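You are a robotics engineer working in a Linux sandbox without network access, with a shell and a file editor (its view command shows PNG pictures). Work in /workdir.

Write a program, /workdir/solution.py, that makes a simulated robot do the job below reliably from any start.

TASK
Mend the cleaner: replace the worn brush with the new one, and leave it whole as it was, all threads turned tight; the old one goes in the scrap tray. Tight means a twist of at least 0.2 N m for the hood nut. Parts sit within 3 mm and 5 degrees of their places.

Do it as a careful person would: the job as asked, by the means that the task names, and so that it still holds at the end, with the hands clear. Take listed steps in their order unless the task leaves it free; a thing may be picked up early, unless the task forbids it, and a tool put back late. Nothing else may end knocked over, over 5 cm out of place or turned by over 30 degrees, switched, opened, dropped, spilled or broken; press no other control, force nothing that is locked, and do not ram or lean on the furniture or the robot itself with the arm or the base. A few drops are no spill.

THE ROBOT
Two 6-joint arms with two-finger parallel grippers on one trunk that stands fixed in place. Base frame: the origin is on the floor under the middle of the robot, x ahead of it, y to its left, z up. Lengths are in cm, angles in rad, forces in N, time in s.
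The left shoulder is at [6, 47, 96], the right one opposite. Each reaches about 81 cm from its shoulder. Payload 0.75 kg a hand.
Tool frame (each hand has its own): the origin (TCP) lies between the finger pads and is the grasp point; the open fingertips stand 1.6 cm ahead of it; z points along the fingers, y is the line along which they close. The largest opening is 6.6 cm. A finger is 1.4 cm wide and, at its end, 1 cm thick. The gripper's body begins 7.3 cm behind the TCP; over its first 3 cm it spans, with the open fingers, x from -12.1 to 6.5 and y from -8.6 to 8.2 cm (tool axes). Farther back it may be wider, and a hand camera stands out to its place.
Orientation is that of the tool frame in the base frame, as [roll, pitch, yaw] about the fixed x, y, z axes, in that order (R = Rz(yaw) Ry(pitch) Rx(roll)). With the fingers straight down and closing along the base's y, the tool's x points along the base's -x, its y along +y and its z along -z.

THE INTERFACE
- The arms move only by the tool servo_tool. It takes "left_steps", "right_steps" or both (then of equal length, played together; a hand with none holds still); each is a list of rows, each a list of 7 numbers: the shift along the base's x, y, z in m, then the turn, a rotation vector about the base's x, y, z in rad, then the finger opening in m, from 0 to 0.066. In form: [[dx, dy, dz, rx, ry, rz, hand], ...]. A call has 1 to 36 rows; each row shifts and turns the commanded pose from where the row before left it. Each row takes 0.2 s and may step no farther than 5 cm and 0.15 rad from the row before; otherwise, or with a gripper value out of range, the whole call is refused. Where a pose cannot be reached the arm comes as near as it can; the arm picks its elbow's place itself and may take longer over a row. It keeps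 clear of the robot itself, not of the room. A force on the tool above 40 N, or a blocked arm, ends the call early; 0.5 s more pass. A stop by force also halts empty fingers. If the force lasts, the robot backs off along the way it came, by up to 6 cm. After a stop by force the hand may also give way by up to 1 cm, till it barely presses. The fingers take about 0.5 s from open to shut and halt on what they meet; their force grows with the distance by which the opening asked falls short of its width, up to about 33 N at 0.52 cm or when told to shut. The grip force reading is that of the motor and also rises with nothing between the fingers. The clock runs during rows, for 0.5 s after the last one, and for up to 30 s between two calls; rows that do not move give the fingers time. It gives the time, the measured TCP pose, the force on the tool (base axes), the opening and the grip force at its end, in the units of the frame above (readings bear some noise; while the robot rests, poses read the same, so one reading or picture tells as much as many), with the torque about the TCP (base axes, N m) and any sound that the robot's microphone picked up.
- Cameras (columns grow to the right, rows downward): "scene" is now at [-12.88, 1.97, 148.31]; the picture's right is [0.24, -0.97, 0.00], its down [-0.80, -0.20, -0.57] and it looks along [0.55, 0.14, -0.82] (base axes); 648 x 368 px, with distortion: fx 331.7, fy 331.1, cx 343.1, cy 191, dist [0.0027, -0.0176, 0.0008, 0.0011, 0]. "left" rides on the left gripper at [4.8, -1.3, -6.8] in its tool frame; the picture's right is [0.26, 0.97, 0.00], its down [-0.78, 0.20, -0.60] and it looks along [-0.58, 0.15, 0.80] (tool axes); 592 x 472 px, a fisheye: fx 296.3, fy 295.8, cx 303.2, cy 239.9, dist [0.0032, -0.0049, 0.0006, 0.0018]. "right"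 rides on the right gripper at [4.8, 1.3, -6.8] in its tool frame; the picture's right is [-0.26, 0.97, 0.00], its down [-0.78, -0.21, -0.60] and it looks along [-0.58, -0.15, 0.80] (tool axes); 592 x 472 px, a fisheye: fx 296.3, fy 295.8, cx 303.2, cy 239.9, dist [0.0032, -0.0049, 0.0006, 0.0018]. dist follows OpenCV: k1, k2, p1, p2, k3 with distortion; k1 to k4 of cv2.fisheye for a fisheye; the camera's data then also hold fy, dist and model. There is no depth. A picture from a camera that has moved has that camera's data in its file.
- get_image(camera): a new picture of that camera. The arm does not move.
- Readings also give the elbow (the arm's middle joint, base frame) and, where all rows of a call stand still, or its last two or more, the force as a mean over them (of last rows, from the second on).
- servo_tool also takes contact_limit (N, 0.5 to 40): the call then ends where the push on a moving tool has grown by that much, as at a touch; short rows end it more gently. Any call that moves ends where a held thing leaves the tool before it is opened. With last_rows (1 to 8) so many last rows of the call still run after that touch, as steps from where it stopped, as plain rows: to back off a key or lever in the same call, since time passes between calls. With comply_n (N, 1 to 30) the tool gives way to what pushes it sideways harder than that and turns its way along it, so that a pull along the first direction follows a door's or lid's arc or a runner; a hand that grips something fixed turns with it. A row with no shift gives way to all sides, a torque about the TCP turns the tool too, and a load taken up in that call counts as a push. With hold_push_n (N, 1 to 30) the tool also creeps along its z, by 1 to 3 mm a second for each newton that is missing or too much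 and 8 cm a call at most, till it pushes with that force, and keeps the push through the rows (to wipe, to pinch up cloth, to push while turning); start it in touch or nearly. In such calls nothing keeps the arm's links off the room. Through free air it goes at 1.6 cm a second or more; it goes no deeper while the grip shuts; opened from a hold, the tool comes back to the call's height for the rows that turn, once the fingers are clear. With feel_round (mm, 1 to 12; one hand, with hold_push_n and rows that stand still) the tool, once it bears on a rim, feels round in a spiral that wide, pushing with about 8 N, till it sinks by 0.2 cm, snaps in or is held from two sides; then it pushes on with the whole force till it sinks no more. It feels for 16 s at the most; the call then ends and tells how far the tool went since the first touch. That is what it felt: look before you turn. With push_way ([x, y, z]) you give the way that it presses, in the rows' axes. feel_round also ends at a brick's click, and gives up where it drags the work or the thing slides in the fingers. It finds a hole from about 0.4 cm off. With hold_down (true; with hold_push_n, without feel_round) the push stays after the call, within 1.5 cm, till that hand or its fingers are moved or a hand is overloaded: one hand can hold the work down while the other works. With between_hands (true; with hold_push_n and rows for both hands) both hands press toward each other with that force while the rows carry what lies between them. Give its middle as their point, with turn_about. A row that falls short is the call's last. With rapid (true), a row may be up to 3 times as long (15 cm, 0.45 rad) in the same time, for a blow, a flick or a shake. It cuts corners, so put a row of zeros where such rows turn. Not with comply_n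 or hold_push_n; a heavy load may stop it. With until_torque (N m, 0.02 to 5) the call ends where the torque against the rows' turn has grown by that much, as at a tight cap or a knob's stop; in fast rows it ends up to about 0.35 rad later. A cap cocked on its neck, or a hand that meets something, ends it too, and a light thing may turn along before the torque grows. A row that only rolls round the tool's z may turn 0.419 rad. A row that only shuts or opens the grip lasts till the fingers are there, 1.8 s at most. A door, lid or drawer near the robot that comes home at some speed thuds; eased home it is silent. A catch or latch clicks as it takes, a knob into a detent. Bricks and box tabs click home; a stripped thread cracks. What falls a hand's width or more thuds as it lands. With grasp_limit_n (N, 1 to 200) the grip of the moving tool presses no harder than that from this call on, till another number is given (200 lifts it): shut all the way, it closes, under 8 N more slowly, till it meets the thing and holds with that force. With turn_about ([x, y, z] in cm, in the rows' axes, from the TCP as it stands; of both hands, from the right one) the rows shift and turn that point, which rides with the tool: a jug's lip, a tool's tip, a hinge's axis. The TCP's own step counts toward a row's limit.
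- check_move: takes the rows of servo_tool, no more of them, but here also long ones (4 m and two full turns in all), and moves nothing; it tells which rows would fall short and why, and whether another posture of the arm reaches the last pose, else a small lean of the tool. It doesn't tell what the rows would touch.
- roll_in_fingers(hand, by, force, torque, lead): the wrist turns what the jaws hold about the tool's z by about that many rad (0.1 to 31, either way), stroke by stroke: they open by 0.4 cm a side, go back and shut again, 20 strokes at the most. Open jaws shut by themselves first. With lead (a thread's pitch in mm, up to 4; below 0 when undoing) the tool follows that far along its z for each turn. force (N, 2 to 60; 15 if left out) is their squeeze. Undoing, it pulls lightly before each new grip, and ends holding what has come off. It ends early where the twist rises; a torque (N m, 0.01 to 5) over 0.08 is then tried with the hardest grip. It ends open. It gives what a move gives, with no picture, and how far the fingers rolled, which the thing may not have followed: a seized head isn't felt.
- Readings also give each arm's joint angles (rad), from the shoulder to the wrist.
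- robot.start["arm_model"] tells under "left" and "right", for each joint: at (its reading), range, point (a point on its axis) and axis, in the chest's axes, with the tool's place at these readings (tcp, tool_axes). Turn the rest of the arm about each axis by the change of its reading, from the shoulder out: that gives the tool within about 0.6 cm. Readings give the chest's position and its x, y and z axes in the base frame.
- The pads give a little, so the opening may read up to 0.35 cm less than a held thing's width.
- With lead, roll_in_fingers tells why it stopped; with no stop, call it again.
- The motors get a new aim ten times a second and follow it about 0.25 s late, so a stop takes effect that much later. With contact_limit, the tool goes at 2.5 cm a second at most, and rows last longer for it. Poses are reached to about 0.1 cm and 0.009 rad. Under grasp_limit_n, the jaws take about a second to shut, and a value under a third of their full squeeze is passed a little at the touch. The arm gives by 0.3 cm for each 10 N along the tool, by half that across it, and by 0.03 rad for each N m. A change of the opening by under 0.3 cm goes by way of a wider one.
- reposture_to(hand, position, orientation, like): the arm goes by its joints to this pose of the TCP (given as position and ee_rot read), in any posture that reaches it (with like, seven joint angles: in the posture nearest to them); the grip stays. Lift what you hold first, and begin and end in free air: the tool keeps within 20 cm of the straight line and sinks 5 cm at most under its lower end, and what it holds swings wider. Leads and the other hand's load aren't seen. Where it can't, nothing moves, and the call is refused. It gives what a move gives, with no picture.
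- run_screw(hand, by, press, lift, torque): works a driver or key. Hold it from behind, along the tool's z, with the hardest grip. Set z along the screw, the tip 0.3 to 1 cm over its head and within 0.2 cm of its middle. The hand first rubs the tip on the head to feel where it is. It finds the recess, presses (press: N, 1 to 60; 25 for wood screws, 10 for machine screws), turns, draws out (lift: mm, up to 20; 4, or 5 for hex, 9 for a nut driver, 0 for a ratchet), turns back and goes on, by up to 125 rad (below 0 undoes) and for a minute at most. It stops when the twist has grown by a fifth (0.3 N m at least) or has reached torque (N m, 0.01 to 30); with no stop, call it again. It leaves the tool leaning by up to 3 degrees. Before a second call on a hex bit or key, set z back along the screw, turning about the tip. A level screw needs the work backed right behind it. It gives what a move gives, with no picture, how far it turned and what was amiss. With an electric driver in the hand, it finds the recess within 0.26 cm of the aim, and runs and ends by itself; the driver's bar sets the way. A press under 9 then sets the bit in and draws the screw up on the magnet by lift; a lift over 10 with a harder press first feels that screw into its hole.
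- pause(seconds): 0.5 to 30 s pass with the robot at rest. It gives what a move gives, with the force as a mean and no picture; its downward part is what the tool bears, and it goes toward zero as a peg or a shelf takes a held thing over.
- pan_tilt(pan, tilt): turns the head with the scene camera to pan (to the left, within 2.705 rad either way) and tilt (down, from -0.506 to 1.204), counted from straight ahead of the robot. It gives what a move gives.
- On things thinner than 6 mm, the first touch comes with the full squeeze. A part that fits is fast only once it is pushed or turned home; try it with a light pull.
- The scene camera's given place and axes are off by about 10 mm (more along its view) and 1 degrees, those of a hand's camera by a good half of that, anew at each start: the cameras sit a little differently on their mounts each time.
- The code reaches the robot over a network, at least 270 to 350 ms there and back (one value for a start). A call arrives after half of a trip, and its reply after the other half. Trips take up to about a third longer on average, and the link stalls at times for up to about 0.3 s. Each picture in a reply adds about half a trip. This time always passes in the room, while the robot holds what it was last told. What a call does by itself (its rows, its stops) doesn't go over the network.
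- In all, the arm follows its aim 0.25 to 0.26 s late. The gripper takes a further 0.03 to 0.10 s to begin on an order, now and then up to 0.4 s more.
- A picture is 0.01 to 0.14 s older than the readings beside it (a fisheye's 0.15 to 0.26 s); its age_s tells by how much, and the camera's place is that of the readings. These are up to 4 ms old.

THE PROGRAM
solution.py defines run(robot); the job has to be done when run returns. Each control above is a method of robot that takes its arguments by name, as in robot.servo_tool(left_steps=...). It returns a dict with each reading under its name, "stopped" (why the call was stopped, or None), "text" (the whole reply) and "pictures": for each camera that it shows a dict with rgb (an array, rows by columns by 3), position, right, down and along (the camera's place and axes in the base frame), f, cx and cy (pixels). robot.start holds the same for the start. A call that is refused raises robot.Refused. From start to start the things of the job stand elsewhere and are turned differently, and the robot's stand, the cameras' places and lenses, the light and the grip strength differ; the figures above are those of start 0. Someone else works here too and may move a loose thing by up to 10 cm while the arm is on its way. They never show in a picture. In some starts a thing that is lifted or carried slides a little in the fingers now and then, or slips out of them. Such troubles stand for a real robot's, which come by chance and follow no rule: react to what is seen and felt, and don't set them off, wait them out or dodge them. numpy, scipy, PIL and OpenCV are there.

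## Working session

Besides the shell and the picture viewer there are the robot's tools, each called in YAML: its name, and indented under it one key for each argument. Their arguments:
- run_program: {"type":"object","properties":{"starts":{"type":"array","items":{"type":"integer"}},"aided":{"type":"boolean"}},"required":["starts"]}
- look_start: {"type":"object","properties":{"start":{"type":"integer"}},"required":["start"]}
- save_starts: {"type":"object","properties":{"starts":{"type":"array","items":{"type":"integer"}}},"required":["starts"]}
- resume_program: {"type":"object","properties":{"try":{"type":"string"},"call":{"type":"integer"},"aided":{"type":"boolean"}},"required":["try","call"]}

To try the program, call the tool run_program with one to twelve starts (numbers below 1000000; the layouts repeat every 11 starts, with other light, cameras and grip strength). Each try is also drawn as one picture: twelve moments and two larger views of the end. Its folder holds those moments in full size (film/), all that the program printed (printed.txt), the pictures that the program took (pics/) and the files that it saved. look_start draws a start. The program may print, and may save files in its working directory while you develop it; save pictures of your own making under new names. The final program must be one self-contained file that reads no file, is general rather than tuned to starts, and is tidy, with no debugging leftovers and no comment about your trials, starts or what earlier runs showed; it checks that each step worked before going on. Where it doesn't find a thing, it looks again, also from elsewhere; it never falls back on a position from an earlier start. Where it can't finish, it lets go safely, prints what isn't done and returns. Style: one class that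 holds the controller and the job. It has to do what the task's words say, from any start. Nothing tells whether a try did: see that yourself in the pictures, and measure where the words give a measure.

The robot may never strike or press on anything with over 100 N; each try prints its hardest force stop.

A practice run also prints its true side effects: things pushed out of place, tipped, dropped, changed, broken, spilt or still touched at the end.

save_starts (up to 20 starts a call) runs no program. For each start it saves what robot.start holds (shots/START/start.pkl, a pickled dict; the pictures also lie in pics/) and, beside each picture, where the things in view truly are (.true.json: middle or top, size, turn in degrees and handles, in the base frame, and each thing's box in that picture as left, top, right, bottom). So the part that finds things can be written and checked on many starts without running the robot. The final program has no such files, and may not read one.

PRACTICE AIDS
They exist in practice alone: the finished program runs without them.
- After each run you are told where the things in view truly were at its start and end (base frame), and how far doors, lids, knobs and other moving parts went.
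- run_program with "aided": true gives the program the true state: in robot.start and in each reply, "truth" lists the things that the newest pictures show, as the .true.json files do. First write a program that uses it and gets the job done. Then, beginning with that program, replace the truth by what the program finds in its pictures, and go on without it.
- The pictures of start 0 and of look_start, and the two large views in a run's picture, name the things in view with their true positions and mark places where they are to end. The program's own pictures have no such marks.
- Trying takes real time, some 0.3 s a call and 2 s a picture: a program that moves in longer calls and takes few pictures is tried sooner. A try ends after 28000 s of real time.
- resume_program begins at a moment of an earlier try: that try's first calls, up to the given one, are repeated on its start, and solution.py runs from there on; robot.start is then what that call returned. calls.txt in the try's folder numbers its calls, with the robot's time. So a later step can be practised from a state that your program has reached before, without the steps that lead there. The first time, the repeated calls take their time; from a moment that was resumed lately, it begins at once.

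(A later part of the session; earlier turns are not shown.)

```bash
cd /workdir; sed -n 1,420p dev/body.py
```

```text
def gap_between(first, second):
    """A lower bound of the distance between two pieces in the same axes."""
    return max((b["corners"] @ a["faces"][:, :3].T + a["faces"][:, 3]).min(0).max()
               for a, b in ((first, second), (second, first)))


def placed(piece, pose):
    normals = piece["faces"][:, :3] @ pose[:3, :3].T
    return {"corners": apply(pose, piece["corners"]),
            "faces": np.c_[normals, piece["faces"][:, 3] - normals @ pose[:3, 3]]}


def cuboid(xs, ys, zs):
    return solid(list(product(xs, ys, zs)))


def grid(centre, reach, step):
    """Points round a centre, out to reach (x, y, z)."""
    axes = [np.arange(-round(r / step), round(r / step) + 1) * step for r in reach]
    return np.stack(np.meshgrid(*axes), -1).reshape(-1, 3) + centre


def spread(*deviations):
    return np.diag(np.square(deviations))


# The cleaner's axes: origin on the bench under its middle, x along it, y towards the arm, z up. Lengths in cm.
STUD_X, STUD_TOP, SPINDLE_X, SPINDLE_TOP, CLEANER_TOP = 5.6, 12.0, 1.725, 9.9, 12.6
PITCH, THREAD = 0.1, 0.65
SEATED_TORQUE, TIGHT_TORQUE = 0.12, 0.32

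# seat: height of the underside when fitted; entry: that height when the holes meet their pins;
# width: across the grip; tips: height of the fingertips over the underside in the grip.
PARTS = {
    "base": dict(colour="grey", seat=0.0, pieces=[
        block(16.0, 8.4, -0.5, 4.3, fillet=0.55), cuboid((-10.3, 10.3), (-1.4, 1.4), (0, 0.4))] + [
        piece for side in (-1, 1) for piece in (
            drum(0.59, 4.3, 9.3, side * STUD_X), drum(0.25, 9.3, 11.95, side * STUD_X),
            drum(0.57, 4.3, 4.4, side * SPINDLE_X), drum(0.29, 4.4, 9.78, side * SPINDLE_X))]),
    "tray": dict(colour="gold", seat=0.0, round=False, pieces=[block(9.0, 9.0, 0, 2.5, fillet=0.3)]),
    "brush": dict(colour="gold", seat=4.4, entry=SPINDLE_TOP, width=1.5, tips=3.45, round=True,
                  pieces=[drum(1.5, 0, 2.97), drum(0.75, 2.97, 4.6, bore=0.4)]),
    "worn brush": dict(colour="grey", seat=4.4, entry=SPINDLE_TOP, width=1.5, tips=3.45, round=True,
                       pieces=[drum(1.355, 0, 2.97), drum(0.75, 2.97, 4.6, bore=0.4)]),
    "bridge": dict(colour="grey", seat=9.3, entry=STUD_TOP, width=2.4, tips=0.15, round=False, pieces=[
        block(13.2, 2.42, 0, 0.8, holes=[(x, 0.35) for x in (-STUD_X, -SPINDLE_X, SPINDLE_X, STUD_X)] + [(0, 0.56)])]),
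    "hood": dict(colour="grey", seat=4.3, entry=STUD_TOP - 5.8, width=5.2, tips=4.0, round=False, pieces=[
        block(14.6, 5.2, 0, 6.1, holes=[(-STUD_X, 0.35), (STUD_X, 0.35)])]),
    "guard": dict(colour="red", seat=10.4, entry=STUD_TOP, width=3.2, tips=0.15, round=False, pieces=[
        block(13.4, 3.2, 0, 0.8, holes=[(-STUD_X, 0.34), (STUD_X, 0.34), (0, 0.5)])]),
    "nut": dict(colour="grey", seat=11.2, entry=STUD_TOP, width=2.5, tips=0.5, round=True,
                pieces=[drum(1.27, 0, 1.4, bore=0.34)]),
}

# The hand, in tool axes. A finger's y counts outward from its own face.
FINGERTIP = 1.6
HAND = [cuboid((-2.9, 2.9), (-8.6, 8.6), (-10.8, -7.3)), cuboid((2.9, 6.6), (-2.6, 0), (-10.2, -6.6)),
        cuboid((-12.1, -2.9), (-2.5, 2.5), (-15, -10)), cuboid((-3.8, 3.8), (-3.8, 3.8), (-23, -10.8))]
FINGER_BULK = [[(x, y, 1.0) for x in (-0.8, 1.0) for y in (0, 1)]
               + [(x, y, z) for x in (-3.1, 3.1) for y in (0.5, 3) for z in (-5, -7.3)]]
FINGER_SHADE = [[(x, y, 1.62) for x in (-0.09, 0.91) for y in (0, 0.2)]
                + [(x, y, -4.6) for x in (-2.35, 2.25) for y in (0.6, 3)],
                [(x, y, z) for y in (0.6, 2.8) for x, z in (
                    (1.5, -2.6), (2.2, -3.0), (2.65, -3.8), (2.75, -7.5), (-2.3, -7.5), (-2.3, -4.6))]]
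# A finger's outline in the hand's camera: from, to, outward, samples.
FINGER_EDGES = [((0.71, -0.007, 1.6), (0.11, -0.007, 1.6), (0, -1, 0), 8),
                ((-0.16, 0.016, 1.37), (-1.705, 0.458, -3.01), (-1, -1, 0), 30),
                ((0.946, 0.304, 1.355), (1.447, 1.358, -1.03), (0, 1, 1), 20)]

# The arm: its six joints among the seven readings, and how far each sags and trails its command (rad).
JOINTS = [0, 1, 3, 4, 5, 6]
SAG = np.array([0.0, 21.0, 6.0, 0.0, 0.0, 0.0]) * 1e-3
FRICTION = np.array([2.7, 13.0, 4.4, 3.8, 4.5, 2.4]) * 1e-3
WRIST_TO_TCP, WRIST_REACH = 19.97, 59.0
OPEN, ROLL_SPAN = 6.6, 2.5
STANDBY = {"left": (30, 45, 112), "right": (25, -25, 108)}
TRIES = 5
TIP_ERROR = 0.6
FAIR_MATCH, GOOD_MATCH = 0.45, 0.65
DOWN = frame(turn=(0, np.pi, 0))

# How far a thing may be from where it is thought to be, by where it is: shifts (cm) and turns (rad).
PLAY = {"fixed": spread(*[0.002] * 3, *[1e-4] * 3), "cleaner": spread(0.06, 0.06, 0.04, 0.002, 0.002, 0.008),
        "bench": spread(1.0, 1.0, 0.1, 0.005, 0.005, 0.2), "hand": spread(0.4, 0.05, 0.4, 0.015, 0.03, 0.02)}
BENCH = grid((0, 0, 0), (32, 24, 0), 1.0)
LOOKOUTS = [(0, 0, 0.0), (-14, 8, 0.0), (14, 8, 0.0), (0, 10, -1.6), (0, -2, 1.6), (-14, -2, 1.6), (14, -2, 1.6)]


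class Mender:
    """Changes the cleaner's worn brush with the left arm, guided by the hand's camera."""

    def __init__(self, robot):
        self.robot = robot
        self.reading = robot.start
        model = robot.start["arm_model"]["left"]
        chest = np.array(robot.start["chest position"])
        self.zero = np.array(model["at"])[JOINTS]
        self.limits = np.array(model["range"])[JOINTS]
        self.pivots = np.array(model["point"])[JOINTS] + chest
        self.axes = unit(np.array(model["axis"])[JOINTS])
        self.tool = from_axes(model["tool_axes"], model["tcp"] + chest)
        self.mount = inv(self.tool) @ self.given_pose(robot.start["pictures"]["left"])
        self.opening = OPEN
        self.command, self.aim = self.joints, self.forward(self.joints)[0]
        self.drive = np.array([np.zeros(6), SAG, FRICTION])
        self.drive_doubt = spread(*[0.1] * 3, *[0.004] * 3, *(0.002 + 0.2 * SAG), *(0.3 * FRICTION))
        self.offsets, self.stand, self.flange = np.zeros(6), np.eye(4), np.eye(4)
        self.doubt = spread(0.01, *[0.03] * 4, 0.02, 1.5, 1.5, 1.5, 0.04, *[0.04] * 3, *[0.004] * 3)
        self.last_seen_from = self.joints
        self.head = np.eye(4)
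        self.things, self.held = [], None
        self.free = np.zeros(len(BENCH), bool)
        self.base = self.add("base", "fixed")
        self.hood, self.guard, self.bridge = (self.add(kind, "cleaner") for kind in ("hood", "guard", "bridge"))
        self.nuts = [self.add("nut", "cleaner", x) for x in (-STUD_X, STUD_X)]
        self.brushes = [self.add("brush", "cleaner", x) for x in (-SPINDLE_X, SPINDLE_X)]
        self.new_brush, self.tray = self.add("brush", None), self.add("tray", None)

    def add(self, kind, place, x=0.0):
        thing = SimpleNamespace(kind=kind, place=place, spread=PLAY.get(place), parking=None, **PARTS[kind])
        thing.pose = thing.prior = thing.home = upright(x, 0, thing.seat)
        self.things.append(thing)
        return thing

    def note(self, thing, place, pose):
        """Notes where a thing is. The pose of one in the hand is in tool axes."""
        thing.place, thing.pose, thing.prior, thing.spread = place, pose, pose, PLAY.get(place)
        if place == "hand" or thing is self.held:
            self.held = thing if place == "hand" else None

    # ---- Kinematics

    @property
    def joints(self):
        return np.array(self.reading["left_joint angles"])[JOINTS]

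    @property
    def hand(self):
        return self.kinematics(self.joints)[0]

    def forward(self, joints):
        """The tool's pose in the base frame as the motors have it, with each joint's axis and pivot."""
        chain, axes, pivots = np.eye(4), [], []
        for axis, pivot, angle in zip(self.axes, self.pivots, joints - self.zero):
            axes.append(chain[:3, :3] @ axis)
            pivots.append(apply(chain, pivot))
            link = frame(turn=axis * angle)
            link[:3, 3] = pivot - link[:3, :3] @ pivot
            chain = chain @ link
        return chain @ self.tool, np.array(axes), np.array(pivots)

    def kinematics(self, joints, point=(0, 0, 0)):
        """The tool's true pose in the cleaner's axes, and the Jacobian of a point on it."""
        pose, axes, pivots = self.forward(joints + self.offsets)
        pose = self.stand @ pose @ self.flange
        axes = axes @ self.stand[:3, :3].T
        return pose, np.c_[np.cross(axes, apply(pose, point) - apply(self.stand, pivots)), axes].T

    def solve(self, goal, joints):
        """Joint angles for a pose, or None where the arm can't take it."""
        for _ in range(40):
            pose, jacobian = self.kinematics(joints)
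            error = between(pose, goal)
            if norm(error) < 1e-4:
                return joints if np.all(np.abs(joints - self.limits.mean(1)) < np.ptp(self.limits, 1) / 2 - 0.05) else None
            step = np.linalg.solve(jacobian, error)
            joints = joints + step / max(1, np.abs(step[:5]).max() / 0.2)
            joints[2] = max(joints[2], 0.1)
            joints[5] = (joints[5] + np.pi) % (2 * np.pi) - np.pi
        return None

    def within_reach(self, pose):
        """The pose, leaned towards the shoulder as far as the reach needs, about the grip or the held part's holes."""
        pivot = np.array([0, 0, FINGERTIP - 0.4])
        if self.held:
            pivot = apply(self.held.pose, UP * (STUD_TOP - self.held.entry if self.held.kind == "hood" else 0))
        centre = apply(pose, pivot)
        for _ in range(60):
            arm = apply(pose, -WRIST_TO_TCP * UP) - apply(self.stand, self.pivots[1])
            excess = norm(arm) - WRIST_REACH
            if excess < 0.005:
                break
            turn = unit(np.cross(pose[:3, 2], arm)) * min(excess / 25, 0.1)
            pose = frame(centre, turn) @ frame(-centre) @ pose
        return pose

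    # ---- Motion

    def loads(self, joints):
        """The share of its full sag that each joint shows: the shoulder's grows as the arm stretches."""
        return np.array([1, norm((self.forward(joints)[2][4] - self.pivots[1])[:2]) / WRIST_REACH, 1, 1, 1, 1])

    def aim_for(self, joints):
        """The pose to command so that the arm, but for friction, rests at these joint angles."""
        drift, sag, _ = self.drive
        return moved(self.forward(joints - sag * self.loads(joints))[0], -drift)

    def send(self, commands, **options):
        """Plays joint commands, one a row. Tells whether they ran to the end."""
        for first in range(0, len(commands), 36):
            rows = []
            for self.command in commands[first:first + 36]:
                aim = self.aim_for(self.command)
                step, self.aim = between(self.aim, aim), aim
                rows.append([*(step[:3] / 100).tolist(), *step[3:].tolist(), self.opening / 100])
            self.reading = self.robot.servo_tool(left_steps=rows, **options)
            if self.reading["stopped"]:
                self.command, self.aim = self.joints, self.aim_for(self.joints)
                self.drive_doubt[:6, :6] += spread(0.2, 0.2, 0.6, 0.015, 0.015, 0.01)
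                return False
        return True

    def follow(self, path, free=True):
        """Leads each joint along a path by as much as its friction holds it back, then lets it rest there."""
        path = np.array([self.joints, *path])
        steps = np.diff(path, axis=0)
        ways = np.sign(steps) * (np.abs(steps).sum(0) > 0.25 * FRICTION)
        led = list(path[1:] + ways * self.drive[2])
        finished = self.send([path[0] + ways[0] * self.drive[2], *led, led[-1], led[-1], path[-1]])
        if self.held and not self.is_holding():
            raise RuntimeError(f"the {self.held.kind} left the fingers")
        if not finished:
            raise RuntimeError(self.reading["stopped"])
        if free:
            self.learn_drive(path[-1], ways[-1], np.abs(path[-1] - path[0]))

    def learn_drive(self, goal, ways, travel):
        """Corrects the estimates of drift, sag and friction by where a move in free air ended (a Kalman filter)."""
        pose, axes, pivots = self.forward(goal)
        jacobian = np.c_[np.cross(axes, pose[:3, 3] - pivots), axes].T
        effects = np.c_[np.eye(6), jacobian * self.loads(goal), -jacobian * ways]
        self.drive_doubt += spread(*[0.015 + 0.1 * travel[:3].max()] * 3, *[0.0004] * 3, *(0.003 * travel[:5]), 0, *(0.01 * FRICTION))
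        noise = spread(*[0.045] * 3, *[0.002] * 3) + jacobian @ spread(*(0.4 * FRICTION)) @ jacobian.T
        gain = self.drive_doubt @ effects.T @ inv(effects @ self.drive_doubt @ effects.T + noise)
        self.drive += (gain @ between(pose, self.forward(self.joints)[0])).reshape(3, 6)
        self.drive[2] = np.clip(self.drive[2], 0.5 * FRICTION, 1.6 * FRICTION)
        self.drive_doubt -= gain @ effects @ self.drive_doubt

    def joints_for(self, pose, seed=None):
        joints = self.solve(self.within_reach(pose), self.joints if seed is None else seed)
        if joints is None:
            raise RuntimeError("a pose is out of the arm's reach")
        return joints

    @staticmethod
    def eased(rows):
        """Shares of a way, one a row, that start and end gently and step by 1 / rows at most."""
        count = int(np.ceil(rows)) + 2
        speeds = np.minimum(np.minimum(np.arange(1, count + 1), np.arange(count, 0, -1)), 3)
        return np.cumsum(speeds) / speeds.sum()

    def glide(self, goal, pace=1.5, free=True):
        """Moves along a straight line, by pace cm a row at most."""
        start = self.hand
        twist = between(start, goal)
        path = [self.joints]
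        for share in self.eased(max(norm(twist[:3]) / pace, norm(twist[3:]) / 0.08)):
            path.append(self.joints_for(moved(start, twist * share), path[-1]))
        self.follow(path[1:], free)

    def settle(self, goal, aside=0.12, height=0.12):
        """Glides to a pose until the hand is within the given errors (cm) of it."""
        for attempt in range(9):
            error = between(self.hand, self.within_reach(goal))
            slack = 1 + max(0, attempt - 3) / 5
            if norm(error[:2]) < aside * slack and abs(error[2]) < height * slack and norm(error[3:]) < 0.02 * slack:
                return
            self.glide(goal)
        raise RuntimeError("the hand didn't get to its place")

    def swing(self, goal):
        """Moves to a pose by the joints, which keeps the wrist's roll within its range."""
        start, end, path = self.joints, self.joints_for(goal), []
        if abs(end[5] - start[5]) > 1:
            path = [np.r_[start[:5], start[5] + (end[5] - start[5]) * share] for share in self.eased(abs(end[5] - start[5]) / 0.4)]
            start = path[-1]
        change = np.abs(end - start)
        rows = max(norm(goal[:3, 3] - self.hand[:3, 3]) / 3, norm(change[[0, 3, 5]], 1) / 0.12, change.max() / 0.1)
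        self.follow(path + [start + (end - start) * share for share in self.eased(rows)])

    def at_safe_height(self, pose):
        """The pose, raised until the fingers and what they hold pass over the cleaner."""
        lowest = apply(pose, FINGERTIP * UP)[2]
        if self.held:
            lowest = min(lowest, apply(pose @ self.held.pose, self.held.pieces[0]["corners"])[:, 2].min())
        return frame(UP * max(0, CLEANER_TOP + 2 - lowest)) @ pose

    def rise(self):
        raised = self.at_safe_height(self.hand)
        if raised[2, 3] > self.hand[2, 3] + 0.5:
            self.glide(raised, free=False)

    def travel(self, goal):
        """Goes up, across and down to a pose."""
        self.rise()
        raised = self.at_safe_height(goal)
        self.swing(raised)
        if raised[2, 3] > goal[2, 3]:
            self.glide(goal, pace=2.5)

    def set_fingers(self, opening, **options):
        self.opening = min(opening, OPEN)
        self.reading = self.robot.servo_tool(left_steps=[[0.0] * 6 + [self.opening / 100]], **options)

    def is_holding(self, thing=None):
        return self.opening == 0 and -0.5 < self.reading["left_finger_gap"] - (thing or self.held).width < 0.35

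    def roll(self, angle, step=0.4, **options):
        """Rolls the wrist to an angle. Tells whether it got there."""
        start = self.command
        rows = int(np.ceil(abs(angle - start[5]) / step))
        return self.send([np.r_[start[:5], roll] for roll in np.linspace(start[5], angle, rows + 1)], **options)

    def stand_by(self, side):
        """Takes an arm out of the way, fingers down. This also makes its commanded pose known."""
        self.reading = self.robot.reposture_to(hand=side, position=list(STANDBY[side]), orientation=[np.pi, 0.0, np.pi],
                                               like=self.reading[f"{side}_joint angles"])
        if side == "left":
            self.command, self.aim = self.joints, frame(STANDBY[side]) @ DOWN

    # ---- Seeing

    @staticmethod
    def given_pose(picture):
        return from_axes([picture["right"], picture["down"], picture["along"]], picture["position"])

    def take_picture(self, camera="left"):
        picture = dict(self.robot.get_image(camera=camera)["pictures"][camera])
        picture["tone"] = np.sqrt(picture["rgb"].astype(np.float32) / 255 + 0.01)
        picture["pose"] = self.hand @ self.mount if camera == "left" else self.head @ self.given_pose(picture)
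        return picture

    @staticmethod
    def fingers(shapes, opening):
        return [solid((np.array(shape) + [0, opening / 2, 0]) * [1, side, 1]) for shape in shapes for side in (-1, 1)]

    def world_pose(self, thing, camera=None):
        if thing is not self.held:
            return thing.pose
        return (self.hand if camera is None else camera @ inv(self.mount)) @ thing.pose

    def screens(self, picture):
        """Every piece that may hide another in a picture: its owner, the piece, its pose and a margin."""
        found = [(thing, piece, self.world_pose(thing, picture["pose"]), -0.03)
                 for thing in self.things if thing.place for piece in thing.pieces]
        if picture["model"] == "fisheye":
            hand = picture["pose"] @ inv(self.mount)
            found += [(None, piece, hand, 0.1) for piece in self.fingers(FINGER_SHADE, self.reading["left_finger_gap"])]
        return found

    def colours(self, picture, *ignore):
        """How red, gold, grey or like the bench each pixel is; NaN where something known is in front."""
        logs = np.log(cv2.GaussianBlur(picture["rgb"].astype(np.float32), (0, 0), 0.7) + 8)
        hidden = ~in_picture(picture, np.moveaxis(np.indices(logs.shape[:2])[::-1], 0, -1), margin=2)
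        known = np.zeros(hidden.shape, np.uint8)
        for owner, piece, pose, _ in self.screens(picture):
            corners = apply(inv(picture["pose"]) @ pose, piece["corners"])
            if owner is None or (not any(owner is thing for thing in ignore) and corners[:, 2].min() > 0):
                pixels = project(picture, (corners[:, None] + corners).reshape(-1, 3) / 2)
                cv2.fillConvexPoly(known, cv2.convexHull(pixels.round().astype(np.int32)), 1)
        logs[hidden | (known > 0)] = np.nan
        red = np.clip((logs[..., 0] - logs[..., 1] - 0.45) / 0.2, 0, 1)
        gold = np.clip((logs[..., 1] - logs[..., 2] - 0.35) / 0.2, 0, 1) * (1 - red)
        around = BENCH[np.all(np.abs(BENCH) < (24, 14, 1), 1)]
        bench = np.nan_to_num(np.nanmedian([*self.seen_at(picture, logs, around), (np.nan,) * 3], 0))
        warmer, darker = (logs - bench) @ np.float32([1, 0, -1]), bench[1] - logs[..., 1]
        other = np.clip(np.maximum((warmer - 0.08) / 0.14, (darker - 0.7) / 0.3), 0, 1)
        return {"red": red, "gold": gold, "grey": other * (1 - red) * (1 - gold), "bench": 1 - other}

    @staticmethod
    def seen_at(picture, image, points):
        pixels = project(picture, apply(inv(picture["pose"]), points))
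        return sample(image, pixels.reshape(len(points), -1, 2), (np.nan,) * 3).reshape(pixels.shape[:-1] + image.shape[2:])

    def search(self, picture, image, piece, centres, attitudes, depth=0.35):
        """The pose at which a piece's outline best parts its colour in image from the rest, with its score."""
        best = 0.0, None
        nearby = cv2.dilate(np.nan_to_num(image), np.ones((15, 15)))
        centres = centres[self.seen_at(picture, nearby, centres + piece["corners"].mean(0)) > 0.5]
        cells = np.unique(np.round(centres / 6), axis=0, return_inverse=True)[1].ravel()
        for cell, attitude in product(np.unique(cells), attitudes):
            spots = centres[cells == cell]
            points, _, outward, _, bounding = outline(piece, apply(inv(frame(spots.mean(0)) @ attitude), picture["pose"][:3, 3]))
            points, outward = points[bounding], outward[bounding]
            inner, outer = (self.seen_at(picture, image, spots[:, None] + apply(attitude, points + side * depth * outward))
                            for side in (-1, 1))
            contrast = inner - outer
            weights = outward[:, :2] ** 2 / np.sum(outward[:, :2] ** 2, 0)
            scores = np.mean(np.nan_to_num(contrast) @ weights / np.maximum(np.isfinite(contrast) @ weights, 0.6), 1)
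            if scores.max() > best[0]:
                best = scores.max(), frame(spots[scores >= scores.max() - 0.01].mean(0)) @ attitude
        return best

    def fit(self, picture, camera_spread, things, first_reach, prior=None):
        """Fits the camera's pose and those of the things to their edges, sought within first_reach pixels.

        Returns the camera's spread and the match: the share of the edges found, for the direction in which it is least.
        """
        priors = [picture["pose"] if prior is None else prior] + [thing.prior for thing in things]
        firmness = block_diag(*map(inv, [camera_spread] + [thing.spread for thing in things]))
        for reach in [*np.geomspace(first_reach, 2, 3 + int(first_reach / 3)).round(), 2]:
            poses = [picture["pose"]] + [thing.pose for thing in things]
            normal, pull = firmness.copy(), firmness @ np.concatenate([*map(between, poses, priors)])
            screens, eye = self.screens(picture), picture["pose"][:3, 3]
            shown, found = 2.0 * np.eye(2), np.eye(2)
            for index, thing in enumerate(things, 1):
                pose = self.world_pose(thing, picture["pose"])
                points, tangents, outward = self.visible_edges(picture, thing, pose, screens)
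                if not len(points):
                    continue
                view = inv(picture["pose"]) @ pose
                offset, weight, scale = match_edges(
                    picture, apply(view, points), tangents @ view[:3, :3].T, outward @ view[:3, :3].T, reach)
                hits = outward[(weight > 0.25) & (np.abs(offset) < 1.3), :2]
                shown, found = shown + outward[:, :2].T @ outward[:, :2], found + hits.T @ hits
                rows = np.zeros((len(points), len(pull)))
                push = outward @ thing.pose[:3, :3].T
                rows[:, 6 * index:6 * index + 6] = np.c_[push, np.cross(points @ thing.pose[:3, :3].T, push)]
```

```bash
cd /workdir; sed -n 420,921p dev/body.py
```

```text
                rows[:, 6 * index:6 * index + 6] = np.c_[push, np.cross(points @ thing.pose[:3, :3].T, push)]
                if thing is not self.held:
                    rows[:, :6] = -np.c_[push, np.cross(apply(pose, points) - eye, push)]
                rows *= scale[:, None]
                weight = weight / (1 + (offset / max(0.6, reach / 3)) ** 2) / max(1.0, reach / 3) ** 2
                normal += rows.T @ (rows * weight[:, None])
                pull += rows.T @ (weight * offset)
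            covariance = inv(normal)
            twists = (covariance @ pull).reshape(-1, 6)
            picture["pose"] = moved(picture["pose"], twists[0])
            for thing, twist in zip(things, twists[1:]):
                thing.pose = moved(thing.pose, twist)
        return covariance[:6, :6], eigh(found, shown)[0][0]

    def fit_cleaner(self, picture, camera_spread, first_reach, prior=None, shifts=(0,)):
        """Fits the camera to the cleaner and the parts on it, from the best of some shifts along it."""
        marks = [thing for thing in self.things if thing.place in ("fixed", "cleaner")]
        start, fits = picture["pose"], []
        for shift in shifts:
            picture["pose"] = upright(shift) @ start
            for thing in marks:
                thing.pose = thing.prior
            after, match = self.fit(picture, camera_spread, marks, first_reach, prior)
            fits.append((match, after, picture["pose"], [thing.pose for thing in marks]))
            if match > GOOD_MATCH:
                break
        picture["match"], after, picture["pose"], poses = max(fits, key=lambda fit: fit[0])
        for thing, pose in zip(marks, poses):
            thing.pose = pose
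        return after

    @staticmethod
    def visible_edges(picture, thing, pose, screens):
        """Points, tangents and outward directions, in the thing's axes, of those of its edges that the picture shows."""
        eye = picture["pose"][:3, 3]
        parts = [outline(piece, apply(inv(pose), eye)) for piece in thing.pieces]
        points, tangents, outward, seen, _ = map(np.concatenate, zip(*parts))
        owners = np.repeat([id(piece) for piece in thing.pieces], [len(part[0]) for part in parts])
        world = apply(pose, points)
        seen &= in_picture(picture, project(picture, apply(inv(picture["pose"]), world)))
        if thing.kind in ("base", "hood"):
            seen &= points[:, 2] > 0.6
        for owner, piece, place, margin in screens:
            check = seen & ((owner is not thing) | (owners != id(piece)))
            seen[check] = ~screened(piece, apply(inv(place), eye), apply(inv(place), world[check]), margin)
        return points[seen], tangents[seen], outward[seen]

    def calibrate_camera(self):
        """Finds how the camera sits on the hand from the outlines of the fingers at several openings."""
        views = []
        for opening in (5.0, 3.5, 2.0, OPEN):
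            self.set_fingers(opening)
            edges = []
            for side, (index, (start, end, outward, count)) in product((-1, 1), enumerate(FINGER_EDGES)):
                if side > 0 or index == 2 or opening > (6.0, 3.4)[index]:
                    points = np.linspace(start, end, count) + [0, opening / 2, 0]
                    edges.append(np.c_[points, np.tile([*unit(points[1] - points[0]), *outward], (count, 1))]
                                 * np.tile([1, side, 1], 3))
            views.append((self.take_picture(), np.split(np.vstack(edges), 3, axis=1)))
        given, prior = self.mount, inv(spread(0.8, 0.8, 0.8, 0.02, 0.02, 0.02))
        for reach in (45, 35, 25, 15, 8, 5, 3, 2, 2):
            normal, pull, found = prior.copy(), prior @ between(self.mount, given), []
            for picture, (points, tangents, outward) in views:
                rays, turn = points - self.mount[:3, 3], self.mount[:3, :3]
                across = unit(np.cross(tangents, rays))
                across *= np.sign(np.sum(across * outward, 1))[:, None]
                offset, weight, scale = match_edges(picture, rays @ turn, tangents @ turn, across @ turn, reach, True)
                found.append((weight > 0.25) & (np.abs(offset) < 1))
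                rows = -np.c_[across, np.cross(rays, across)] * scale[:, None]
                weight = weight / (1 + (offset / max(0.5, reach / 3)) ** 2) / max(0.7, reach / 3) ** 2
                normal += rows.T @ (rows * weight[:, None])
                pull += rows.T @ (weight * offset)
            self.mount = moved(self.mount, np.linalg.solve(normal, pull))
        if np.concatenate(found).mean() < 0.6:
            self.mount = given
            raise RuntimeError("the fingers weren't made out in the hand's camera")

    def look(self, reach=7, picture=None):
        """Measures the cleaner and the held part in a new picture, and corrects the arm's model by it.

        The model is a Kalman filter over the joints' offsets, the robot's stand and the hand's seat on the wrist.
        """
        picture = picture or self.take_picture()
        self.doubt[:6, :6] += spread(*(0.0005 + 0.004 * np.abs(self.joints - self.last_seen_from)))
        self.last_seen_from = self.joints
        hand, jacobian = self.kinematics(self.joints, self.mount[:3, 3])
        expected, axes = hand @ self.mount, hand[:3, :3].T
        effects = np.c_[jacobian, np.eye(6)[:, :3], np.r_[np.cross(UP, expected[:3, 3]), UP],
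                        np.c_[axes, 0 * axes].T, np.c_[np.cross(axes, expected[:3, 3] - hand[:3, 3]), axes].T]
        before = effects @ self.doubt @ effects.T + spread(*[0.03] * 3, *[0.0012] * 3)
        after = self.fit_cleaner(picture, before, reach, expected)
        if picture["match"] < FAIR_MATCH:
            picture["pose"] = expected
            after = self.fit_cleaner(picture, before, 2 * reach)
        if picture["match"] < FAIR_MATCH:
            picture["pose"] = expected
        else:
            gain = self.doubt @ effects.T @ inv(before)
            change = gain @ between(expected, picture["pose"])
            self.doubt -= gain @ (before - after) @ gain.T
            self.offsets += change[:6]
            self.stand = upright(*change[6:10]) @ self.stand
            self.flange = self.flange @ frame(change[10:13], change[13:])
        if self.held:
            self.measure_held(picture)
        return picture

    def measure_held(self, picture):
        """Fits the held part's pose in the fingers, also where it has slid."""
        thing, start, fits = self.held, self.held.pose, []
        for along, deeper in product((0, -0.5, 0.5), (0, 0.4, 0.8)):
            thing.pose = frame((along, 0, deeper)) @ start
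            fits.append((self.fit(picture, PLAY["fixed"], [thing], 10)[1], thing.pose))
            if fits[-1][0] > GOOD_MATCH:
                break
        thing.match, pose = max(fits, key=lambda fit: fit[0])
        thing.pose = pose if thing.match > FAIR_MATCH else start

    # ---- Finding

    def find_cleaner(self):
        """Finds the cleaner from the head, turning it if need be, then closely from the hand."""
        pan, tilt = self.robot.start["head pan, tilt"]
        for turn in (0.0, 0.4, -0.4, 0.8, -0.8):
            if turn:
                self.robot.pan_tilt(pan=pan + turn, tilt=tilt)
            if self.sight_cleaner_from_head() and self.sight_cleaner_from_hand():
                return
        raise RuntimeError("the cleaner wasn't found")

    def sight_cleaner_from_head(self):
        """Tries the largest red patches for the guard, and sets the cleaner's axes by the one whose edges fit."""
        picture = self.take_picture("scene")
        given = picture["pose"] = self.given_pose(picture)
        red = self.colours(picture, *self.things)["red"]
        _, _, stats, middles = cv2.connectedComponentsWithStats((red > 0.5).astype(np.uint8))
        for u, v in middles[1:][np.argsort(-stats[1:, cv2.CC_STAT_AREA])[:4]]:
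            picture["pose"] = given
            ray = np.array([(u - picture["cx"]) / picture["f"], (v - picture["cy"]) / picture["fy"], 1])
            centres = apply(given, np.arange(60, 130, 3)[:, None] * ray)[:, None] + grid(-0.4 * UP, (0.8, 0.8, 0), 0.4)
            score, pose = self.search(picture, red, self.guard.pieces[0], centres.reshape(-1, 3),
                                      [upright(yaw=yaw) for yaw in np.arange(0, np.pi, 0.1)], depth=0.5)
            if score < 0.4:
                continue
            if apply(inv(pose), self.pivots[1])[1] < 0:
                pose = pose @ upright(yaw=np.pi)
            picture["pose"] = self.guard.home @ inv(pose) @ given
            self.fit_cleaner(picture, spread(20, 20, 20, 1e-4, 1e-4, 0.2), 6, shifts=(0, -1.5, 1.5))
            if picture["match"] > FAIR_MATCH:
                self.stand = self.head = picture["pose"] @ inv(given)
                return True
        return False

    def sight_cleaner_from_hand(self):
        """Corrects the cleaner's axes by the guard, then calibrates the arm's model on several views of the cleaner."""
        self.swing(upright(-5, 3, CLEANER_TOP + 10) @ DOWN)
        picture = self.take_picture()
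        centres = grid(self.guard.home[:3, 3], (7, 7, 0), 0.5)[:, None] + grid(0, (0, 0, 6), 1)
        score, pose = self.search(picture, self.colours(picture, *self.things)["red"], self.guard.pieces[0],
                                  centres.reshape(-1, 3), [upright(yaw=yaw) for yaw in np.linspace(-0.24, 0.24, 9)])
        if score < 0.3:
            return False
        picture["pose"] = self.guard.home @ inv(pose) @ picture["pose"]
        self.fit_cleaner(picture, spread(3, 3, 3, 0.06, 0.06, 0.06), 14, shifts=(0, -1, 1, -2, 2, -3, 3))
        if picture["match"] < FAIR_MATCH:
            return False
        seen = picture["pose"] @ inv(self.mount)
        self.stand = frame(seen[:3, 3] - self.hand[:3, 3]) @ self.stand
        shifts = self.kinematics(self.joints)[1][:3]
        self.doubt[:6, :6] = inv(inv(self.doubt[:6, :6]) + shifts.T @ shifts / TIP_ERROR ** 2)
        self.look(picture=picture)
        for x, y, z, yaw in ((-3, -1, 6, 1.2), (3, -1, 5, 2.2), (-3, 4, 4, -0.8)):
            self.swing(upright(x, y, CLEANER_TOP + z, yaw) @ DOWN)
            picture = self.look(reach=10)
        return picture["match"] > FAIR_MATCH

    def scene_view(self):
        """A picture from the head with the arm out of the way, its pose fitted to the cleaner."""
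        self.rise()
        self.swing(self.stand @ frame(STANDBY["left"]) @ DOWN)
        picture = self.take_picture("scene")
        self.fit_cleaner(picture, spread(1.2, 1.2, 1.2, 0.015, 0.015, 0.015), 3, self.stand @ self.given_pose(picture))
        return picture

    def map_bench(self, picture):
        """Notes where a picture shows the bench bare, and where not."""
        bare = self.seen_at(picture, self.colours(picture)["bench"], BENCH)
        self.free = np.where(np.isnan(bare), self.free, bare > 0.5)

    def spot(self, thing, picture):
        """Seeks a loose thing in a picture: where it is thought to be, else all over the bench."""
        image = self.colours(picture, thing)[thing.colour]
        place, known = thing.place, thing.pose
        yaw = np.arctan2(known[1, 0], known[0, 0]) if place == "bench" else 0.0
        areas = [(grid(known[:3, 3] * [1, 1, 0], (1.5, 1.5, 0), 0.25), 0.2)] if place == "bench" else []
        for centres, turn in areas + [(grid((0, 0, 0), (32, 24, 0), 0.4), np.pi / 2)]:
            yaws = [0.0] if thing.round else yaw + np.linspace(-turn, turn, 1 + int(turn * 20))
            score, pose = self.search(picture, image, thing.pieces[0], centres, [upright(yaw=yaw) for yaw in yaws])
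            if score > 0.45:
                self.note(thing, "bench", pose)
                thing.match = self.fit(picture, PLAY["fixed"], [thing], 7 if picture["model"] == "fisheye" else 3)[1]
                if thing.match > FAIR_MATCH:
                    return True
        self.note(thing, place, known)
        return False

    def find(self, thing, viewpoint):
        """Makes sure of a loose thing's place from viewpoint(thing). Where it isn't there, looks from elsewhere."""
        for lookout in [None, "head", *LOOKOUTS]:
            if lookout == "head":
                seen = self.spot(thing, self.scene_view())
            elif lookout:
                self.travel(self.at_safe_height(upright(*lookout[:2], CLEANER_TOP + 6, lookout[2]) @ DOWN))
                seen = self.spot(thing, self.look())
            else:
                seen = thing.place == "bench"
            for _ in range(3 * seen):
                before = thing.pose
                self.travel(viewpoint(thing))
                if not self.spot(thing, self.look()):
                    break
                if norm(between(before, thing.pose)[:3]) < 2:
                    return
        raise RuntimeError(f"the {thing.kind} wasn't found")

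    # ---- Planning

    def room(self, hand, opening, ignore):
        """The least distance from the hand to the things but one; 0 where it would touch the bench."""
        own = [placed(piece, hand) for piece in HAND + self.fingers(FINGER_BULK, opening)]
        others = [placed(piece, thing.pose) for thing in self.things for piece in thing.pieces
                  if thing.place not in (None, "hand") and thing is not ignore]
        if min(piece["corners"][:, 2].min() for piece in own) < 0.3:
            return 0.0
        return min(gap_between(piece, other) for piece, other in product(own, others))

    def plainest(self, poses, thing):
        """Of some poses of the hand for a thing, the plainest that the arm reaches and that keeps clear of all else."""
        def awkwardness(pose):
            return (5 * norm(between(pose, self.within_reach(pose))[3:]) + np.arccos(np.clip(-pose[2, 2], -1, 1))
                    + 0.05 * norm(between(DOWN, pose)[3:]))

        cramped = []
        for pose in sorted(poses, key=awkwardness)[:120]:
            reached = self.within_reach(pose)
            if self.solve(reached, self.joints) is not None:
                cramped.append((self.room(reached, thing.width + 1.6, thing), pose))
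                if cramped[-1][0] > 0.55:
                    return pose
        room, pose = max(cramped, key=lambda option: option[0], default=(-1, None))
        if room < 0.1:
            raise RuntimeError(f"the hand has no room at the {thing.kind}")
        return pose

    @staticmethod
    def grip_pose(thing, yaw=0.0, lean=0.0):
        """The hand's pose in a thing's axes when it holds it."""
        aside = 0.05 if thing.kind == "nut" else 0.35
        return (upright(z=thing.tips + 0.4 + 0.4 * abs(lean), yaw=yaw) @ DOWN @ frame(turn=(0, lean, 0))
                @ frame((-aside, 0, 0.4 - FINGERTIP)))

    def choose_grip(self, thing):
        yaws = np.arange(24) * np.pi / 12 if thing.round else (0, np.pi)
        grips = [self.grip_pose(thing, yaw, lean) for yaw, lean in product(yaws, np.arange(-0.8, 0.81, 0.1))]
        return inv(thing.pose) @ self.plainest([thing.pose @ grip for grip in grips], thing)

    def choose_turn(self, pose):
        """The pose for the held part, turned as suits the hand if the part is round."""
        yaws = np.arange(24) * np.pi / 12 if self.held.round else [0]
        return self.plainest([pose @ upright(yaw=yaw) @ inv(self.held.pose) for yaw in yaws], self.held) @ self.held.pose

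    def plan_parking(self, thing):
        """Picks a bare place near the cleaner where the hand can put a part down and take it up again."""
        size = thing.pieces[0]["corners"].max(0)[:2]
        others = [(other.pieces[0], other.parking if other.place in ("cleaner", "hand") else other.pose)
                  for other in self.things if other is not thing and other.place]
        boxes = [apply(pose, piece["corners"])[:, :2] for piece, pose in others if pose is not None]
        spots = sorted(product(BENCH[self.free], (0, np.pi / 2)), key=lambda spot: norm(spot[0] - (0, 11, 0)) + 6 * spot[1])
        for margin, (centre, yaw) in product((2.2, 1.4), spots):
            half = (size[::-1] if yaw else size) + margin
            if (np.any(np.all(np.abs(BENCH[~self.free] - centre)[:, :2] < half, 1))
                    or any(np.all((box.min(0) < centre[:2] + half) & (box.max(0) > centre[:2] - half)) for box in boxes)):
                continue
            pose = upright(*centre, yaw)
            hand = pose @ self.grip_pose(thing)
            if np.allclose(self.within_reach(hand), hand) and self.room(hand, thing.width + 1.6, thing) > 0.7:
                thing.parking = pose
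                return
        raise RuntimeError(f"there is no room on the bench for the {thing.kind}")

    # ---- Handling

    def hand_for(self, pose):
        return pose @ inv(self.held.pose)

    def close_on(self, thing, force=200):
        """Shuts the fingers on a thing and notes how it sits between them."""
        self.set_fingers(0, grasp_limit_n=force)
        if not self.is_holding(thing):
            raise RuntimeError(f"the fingers missed the {thing.kind}")
        pose = inv(self.hand) @ thing.pose
        pose[1, 3] = 0
        self.note(thing, "hand", pose)

    def let_go(self, place, pose):
        """Eases the push, opens the fingers and notes where the part now is."""
        self.send([self.joints] * 2)
        self.set_fingers(self.held.width + 1.6)
        self.note(self.held, place, pose)

    def pick(self, thing):
        """Takes up a part from the cleaner or the bench."""
        self.set_fingers(thing.width + 1.6)
        if thing.place != "cleaner":
            self.find(thing, lambda _: self.at_safe_height(thing.pose @ self.choose_grip(thing)))
        grip = self.choose_grip(thing)
        top = thing.pieces[-1]["corners"][:, 2].max()
        self.travel(frame(UP * (top - thing.tips + 1.2)) @ thing.pose @ grip)
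        picture, before = self.look(), thing.pose
        if thing.place == "bench" and not (self.spot(thing, picture) and norm(between(before, thing.pose)[:3]) < 1):
            raise RuntimeError(f"the {thing.kind} has moved")
        self.settle(frame(UP * (top - thing.tips + 0.6)) @ thing.pose @ grip, 0.25, 0.4)
        self.settle(thing.pose @ grip, 0.15, 0.2)
        self.close_on(thing)
        self.rise()
        self.look()

    def put_down(self, pose):
        """Stands the held part on the bench or in the tray."""
        pose = self.choose_turn(pose)
        self.travel(frame(UP * 3.5) @ self.hand_for(pose))
        self.look()
        self.glide(frame(UP * -0.4) @ self.hand_for(pose), pace=0.6, free=False)
        rest = self.world_pose(self.held)
        self.let_go("bench", upright(*rest[:2, 3], pose[2, 3], np.arctan2(rest[1, 0], rest[0, 0])))
        self.rise()

    def park(self, thing):
        self.map_bench(self.look())
        self.plan_parking(thing)
        self.put_down(thing.parking)
        self.spot(thing, self.look())

    def scrap(self, thing):
        """Puts the held part in the tray."""
        self.find(self.tray, lambda tray: self.at_safe_height(self.hand_for(self.choose_turn(tray.pose @ frame(0.4 * UP)))))
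        self.put_down(self.tray.pose @ frame(0.4 * UP))

    def misfit(self, pose):
        """How far the held part's holes are from where a pose would have them: aside and in height."""
        thing = self.held
        holes = [(x, 0, STUD_TOP - thing.entry if thing.kind == "hood" else 0) for x in ((0,) if thing.round else (-STUD_X, STUD_X))]
        errors = apply(self.world_pose(thing), holes) - apply(pose, holes)
        return norm(errors[:, :2], axis=1).max(), errors[:, 2].mean()

    def align(self, pose, aside, height):
        """Brings the held part to a pose, by looking and correcting."""
        for _ in range(8):
            self.look()
            errors = self.misfit(pose)
            if errors[0] < aside and abs(errors[1]) < height:
                return
            self.glide(self.hand_for(pose))

    def lower_to(self, pose):
        """Moves the held part straight down to a pose, as far as it goes, and tells how much is left."""
        self.glide(self.hand_for(pose), pace=0.5, free=False)
        return self.misfit(pose)[1]

    def fit_on(self, thing):
        """Slides the held part down its pins to its seat."""
        home = self.choose_turn(thing.home)

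        def at(height):
            return frame(UP * (height - thing.seat)) @ home

        self.travel(self.at_safe_height(self.hand_for(home)))
        if thing.kind == "hood":
            self.align(at(STUD_TOP + 1), 0.25, 0.6)
            self.glide(self.hand_for(at(thing.entry + 1.2)), pace=1.0, free=False)
        for _ in range(2 * TRIES):
            self.align(at(thing.entry + 0.5), 0.07, 0.25)
            if self.lower_to(at(thing.entry - 0.9)) < 0.6:
                break
            self.glide(self.hand_for(at(thing.entry + 0.5)), free=False)
        else:
            raise RuntimeError(f"the {thing.kind} didn't go on its pins")
        self.lower_to(at(thing.seat - 0.5))
        self.look()
        if self.misfit(home)[1] > 0.2:
            raise RuntimeError(f"the {thing.kind} didn't go down to its seat")
        self.let_go("cleaner", thing.home)
        self.rise()

    # ---- Nuts

    def rolled(self, pose, angle):
        """The pose, turned about the tool's z until the wrist's roll is at an angle."""
        reached = self.within_reach(pose)
        return self.kinematics(np.r_[self.joints_for(reached)[:5], angle])[0]

    def grip_nut(self, nut, angle, force):
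        """Takes hold of a nut on its stud with the wrist's roll at an angle."""
        grip = nut.home @ self.grip_pose(nut)
        if norm(between(self.hand, grip)[:3]) > 1.5:
            self.set_fingers(nut.width + 1.6)
            self.travel(self.rolled(frame(UP * 2) @ grip, angle))
        else:
            self.glide(frame(UP * 0.4) @ self.hand)
            self.roll(angle)
        self.look()
        self.settle(self.rolled(grip, angle), 0.14, 0.25)
        self.close_on(nut, force)

    def comes_off(self):
        """Pulls lightly on the held nut."""
        start = self.hand
        self.glide(frame(UP * 1.2) @ start, pace=0.6, free=False)
        return self.hand[2, 3] - start[2, 3] > 0.7

    def unscrew(self, nut):
        for _ in range(20):
            self.grip_nut(nut, -ROLL_SPAN, 200)
            if not self.roll(ROLL_SPAN):
                raise RuntimeError(self.reading["stopped"])
            if self.comes_off():
                self.rise()
                return
            nut.home = upright(nut.home[0, 3], 0, min(nut.home[2, 3] + PITCH * ROLL_SPAN / np.pi, nut.seat + THREAD))
            self.let_go("cleaner", nut.home)
        raise RuntimeError("a nut didn't come off")

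    def screw_on(self, nut):
        raise RuntimeError("todo")

    # ---- The job

    def take(self, thing):
        if thing.kind == "nut" and thing.place == "cleaner":
            self.unscrew(thing)
        else:
            self.pick(thing)

    def bring(self, thing, action):
        """Takes a part and does something with it; after a mishap, begins that again."""
        for attempt in range(TRIES):
            try:
                if self.held is not thing:
                    self.take(thing)
                return action(thing)
            except RuntimeError as mishap:
                self.mishap(mishap)
                if attempt == TRIES - 1:
                    raise
                if self.held and not self.is_holding():
                    self.note(self.held, None, thing.home)
                self.rise()

    def mishap(self, mishap):
        print(f"Trying again: {mishap}.")

    def survey(self):
        """Finds the tray and the new brush, and plans where the parts can wait."""
        picture = self.scene_view()
        for thing in (self.tray, self.new_brush):
            if not self.spot(thing, picture):
                self.find(thing, lambda _: self.at_safe_height(upright(*thing.pose[:3, 3]) @ DOWN))
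        self.map_bench(picture)
        for thing in (self.hood, self.guard, self.bridge, *self.nuts):
            self.plan_parking(thing)

    def worn_brush(self):
        """The one of the two uncovered brushes that has lost its golden colour."""
        for x, y, yaw in ((0, 6, -1.6), (0, -1, 1.6), (3, 4, -0.8)):
            self.travel(upright(x, y, CLEANER_TOP + 5, yaw) @ DOWN)
            picture = self.look()
            gold = self.colours(picture, self.base, *self.brushes)["gold"]
            ring = rim(1.1, 2.97, 0, 1, 36)[:, :3]
            shares = [np.nanmean([0, *self.seen_at(picture, gold, apply(brush.home, ring))]) for brush in self.brushes]
            if max(shares) > 0.4 and min(shares) < 0.5 * max(shares):
                brush = self.brushes[np.argmin(shares)]
                vars(brush).update(PARTS["worn brush"], kind="worn brush")
                return brush
        raise RuntimeError("the worn brush couldn't be told from the good one")

    def prepare(self):
        for side in ("right", "left"):
            self.stand_by(side)
        self.calibrate_camera()
        self.find_cleaner()
        self.survey()

    def mend(self):
        self.prepare()
        stack = [*self.nuts, self.guard, self.hood, self.bridge]
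        for thing in stack:
            self.bring(thing, self.park)
        worn = self.worn_brush()
        self.bring(worn, self.scrap)
        self.new_brush.home = worn.home
        for thing in [self.new_brush, *stack[::-1]]:
            self.bring(thing, self.screw_on if thing.kind == "nut" else self.fit_on)
```

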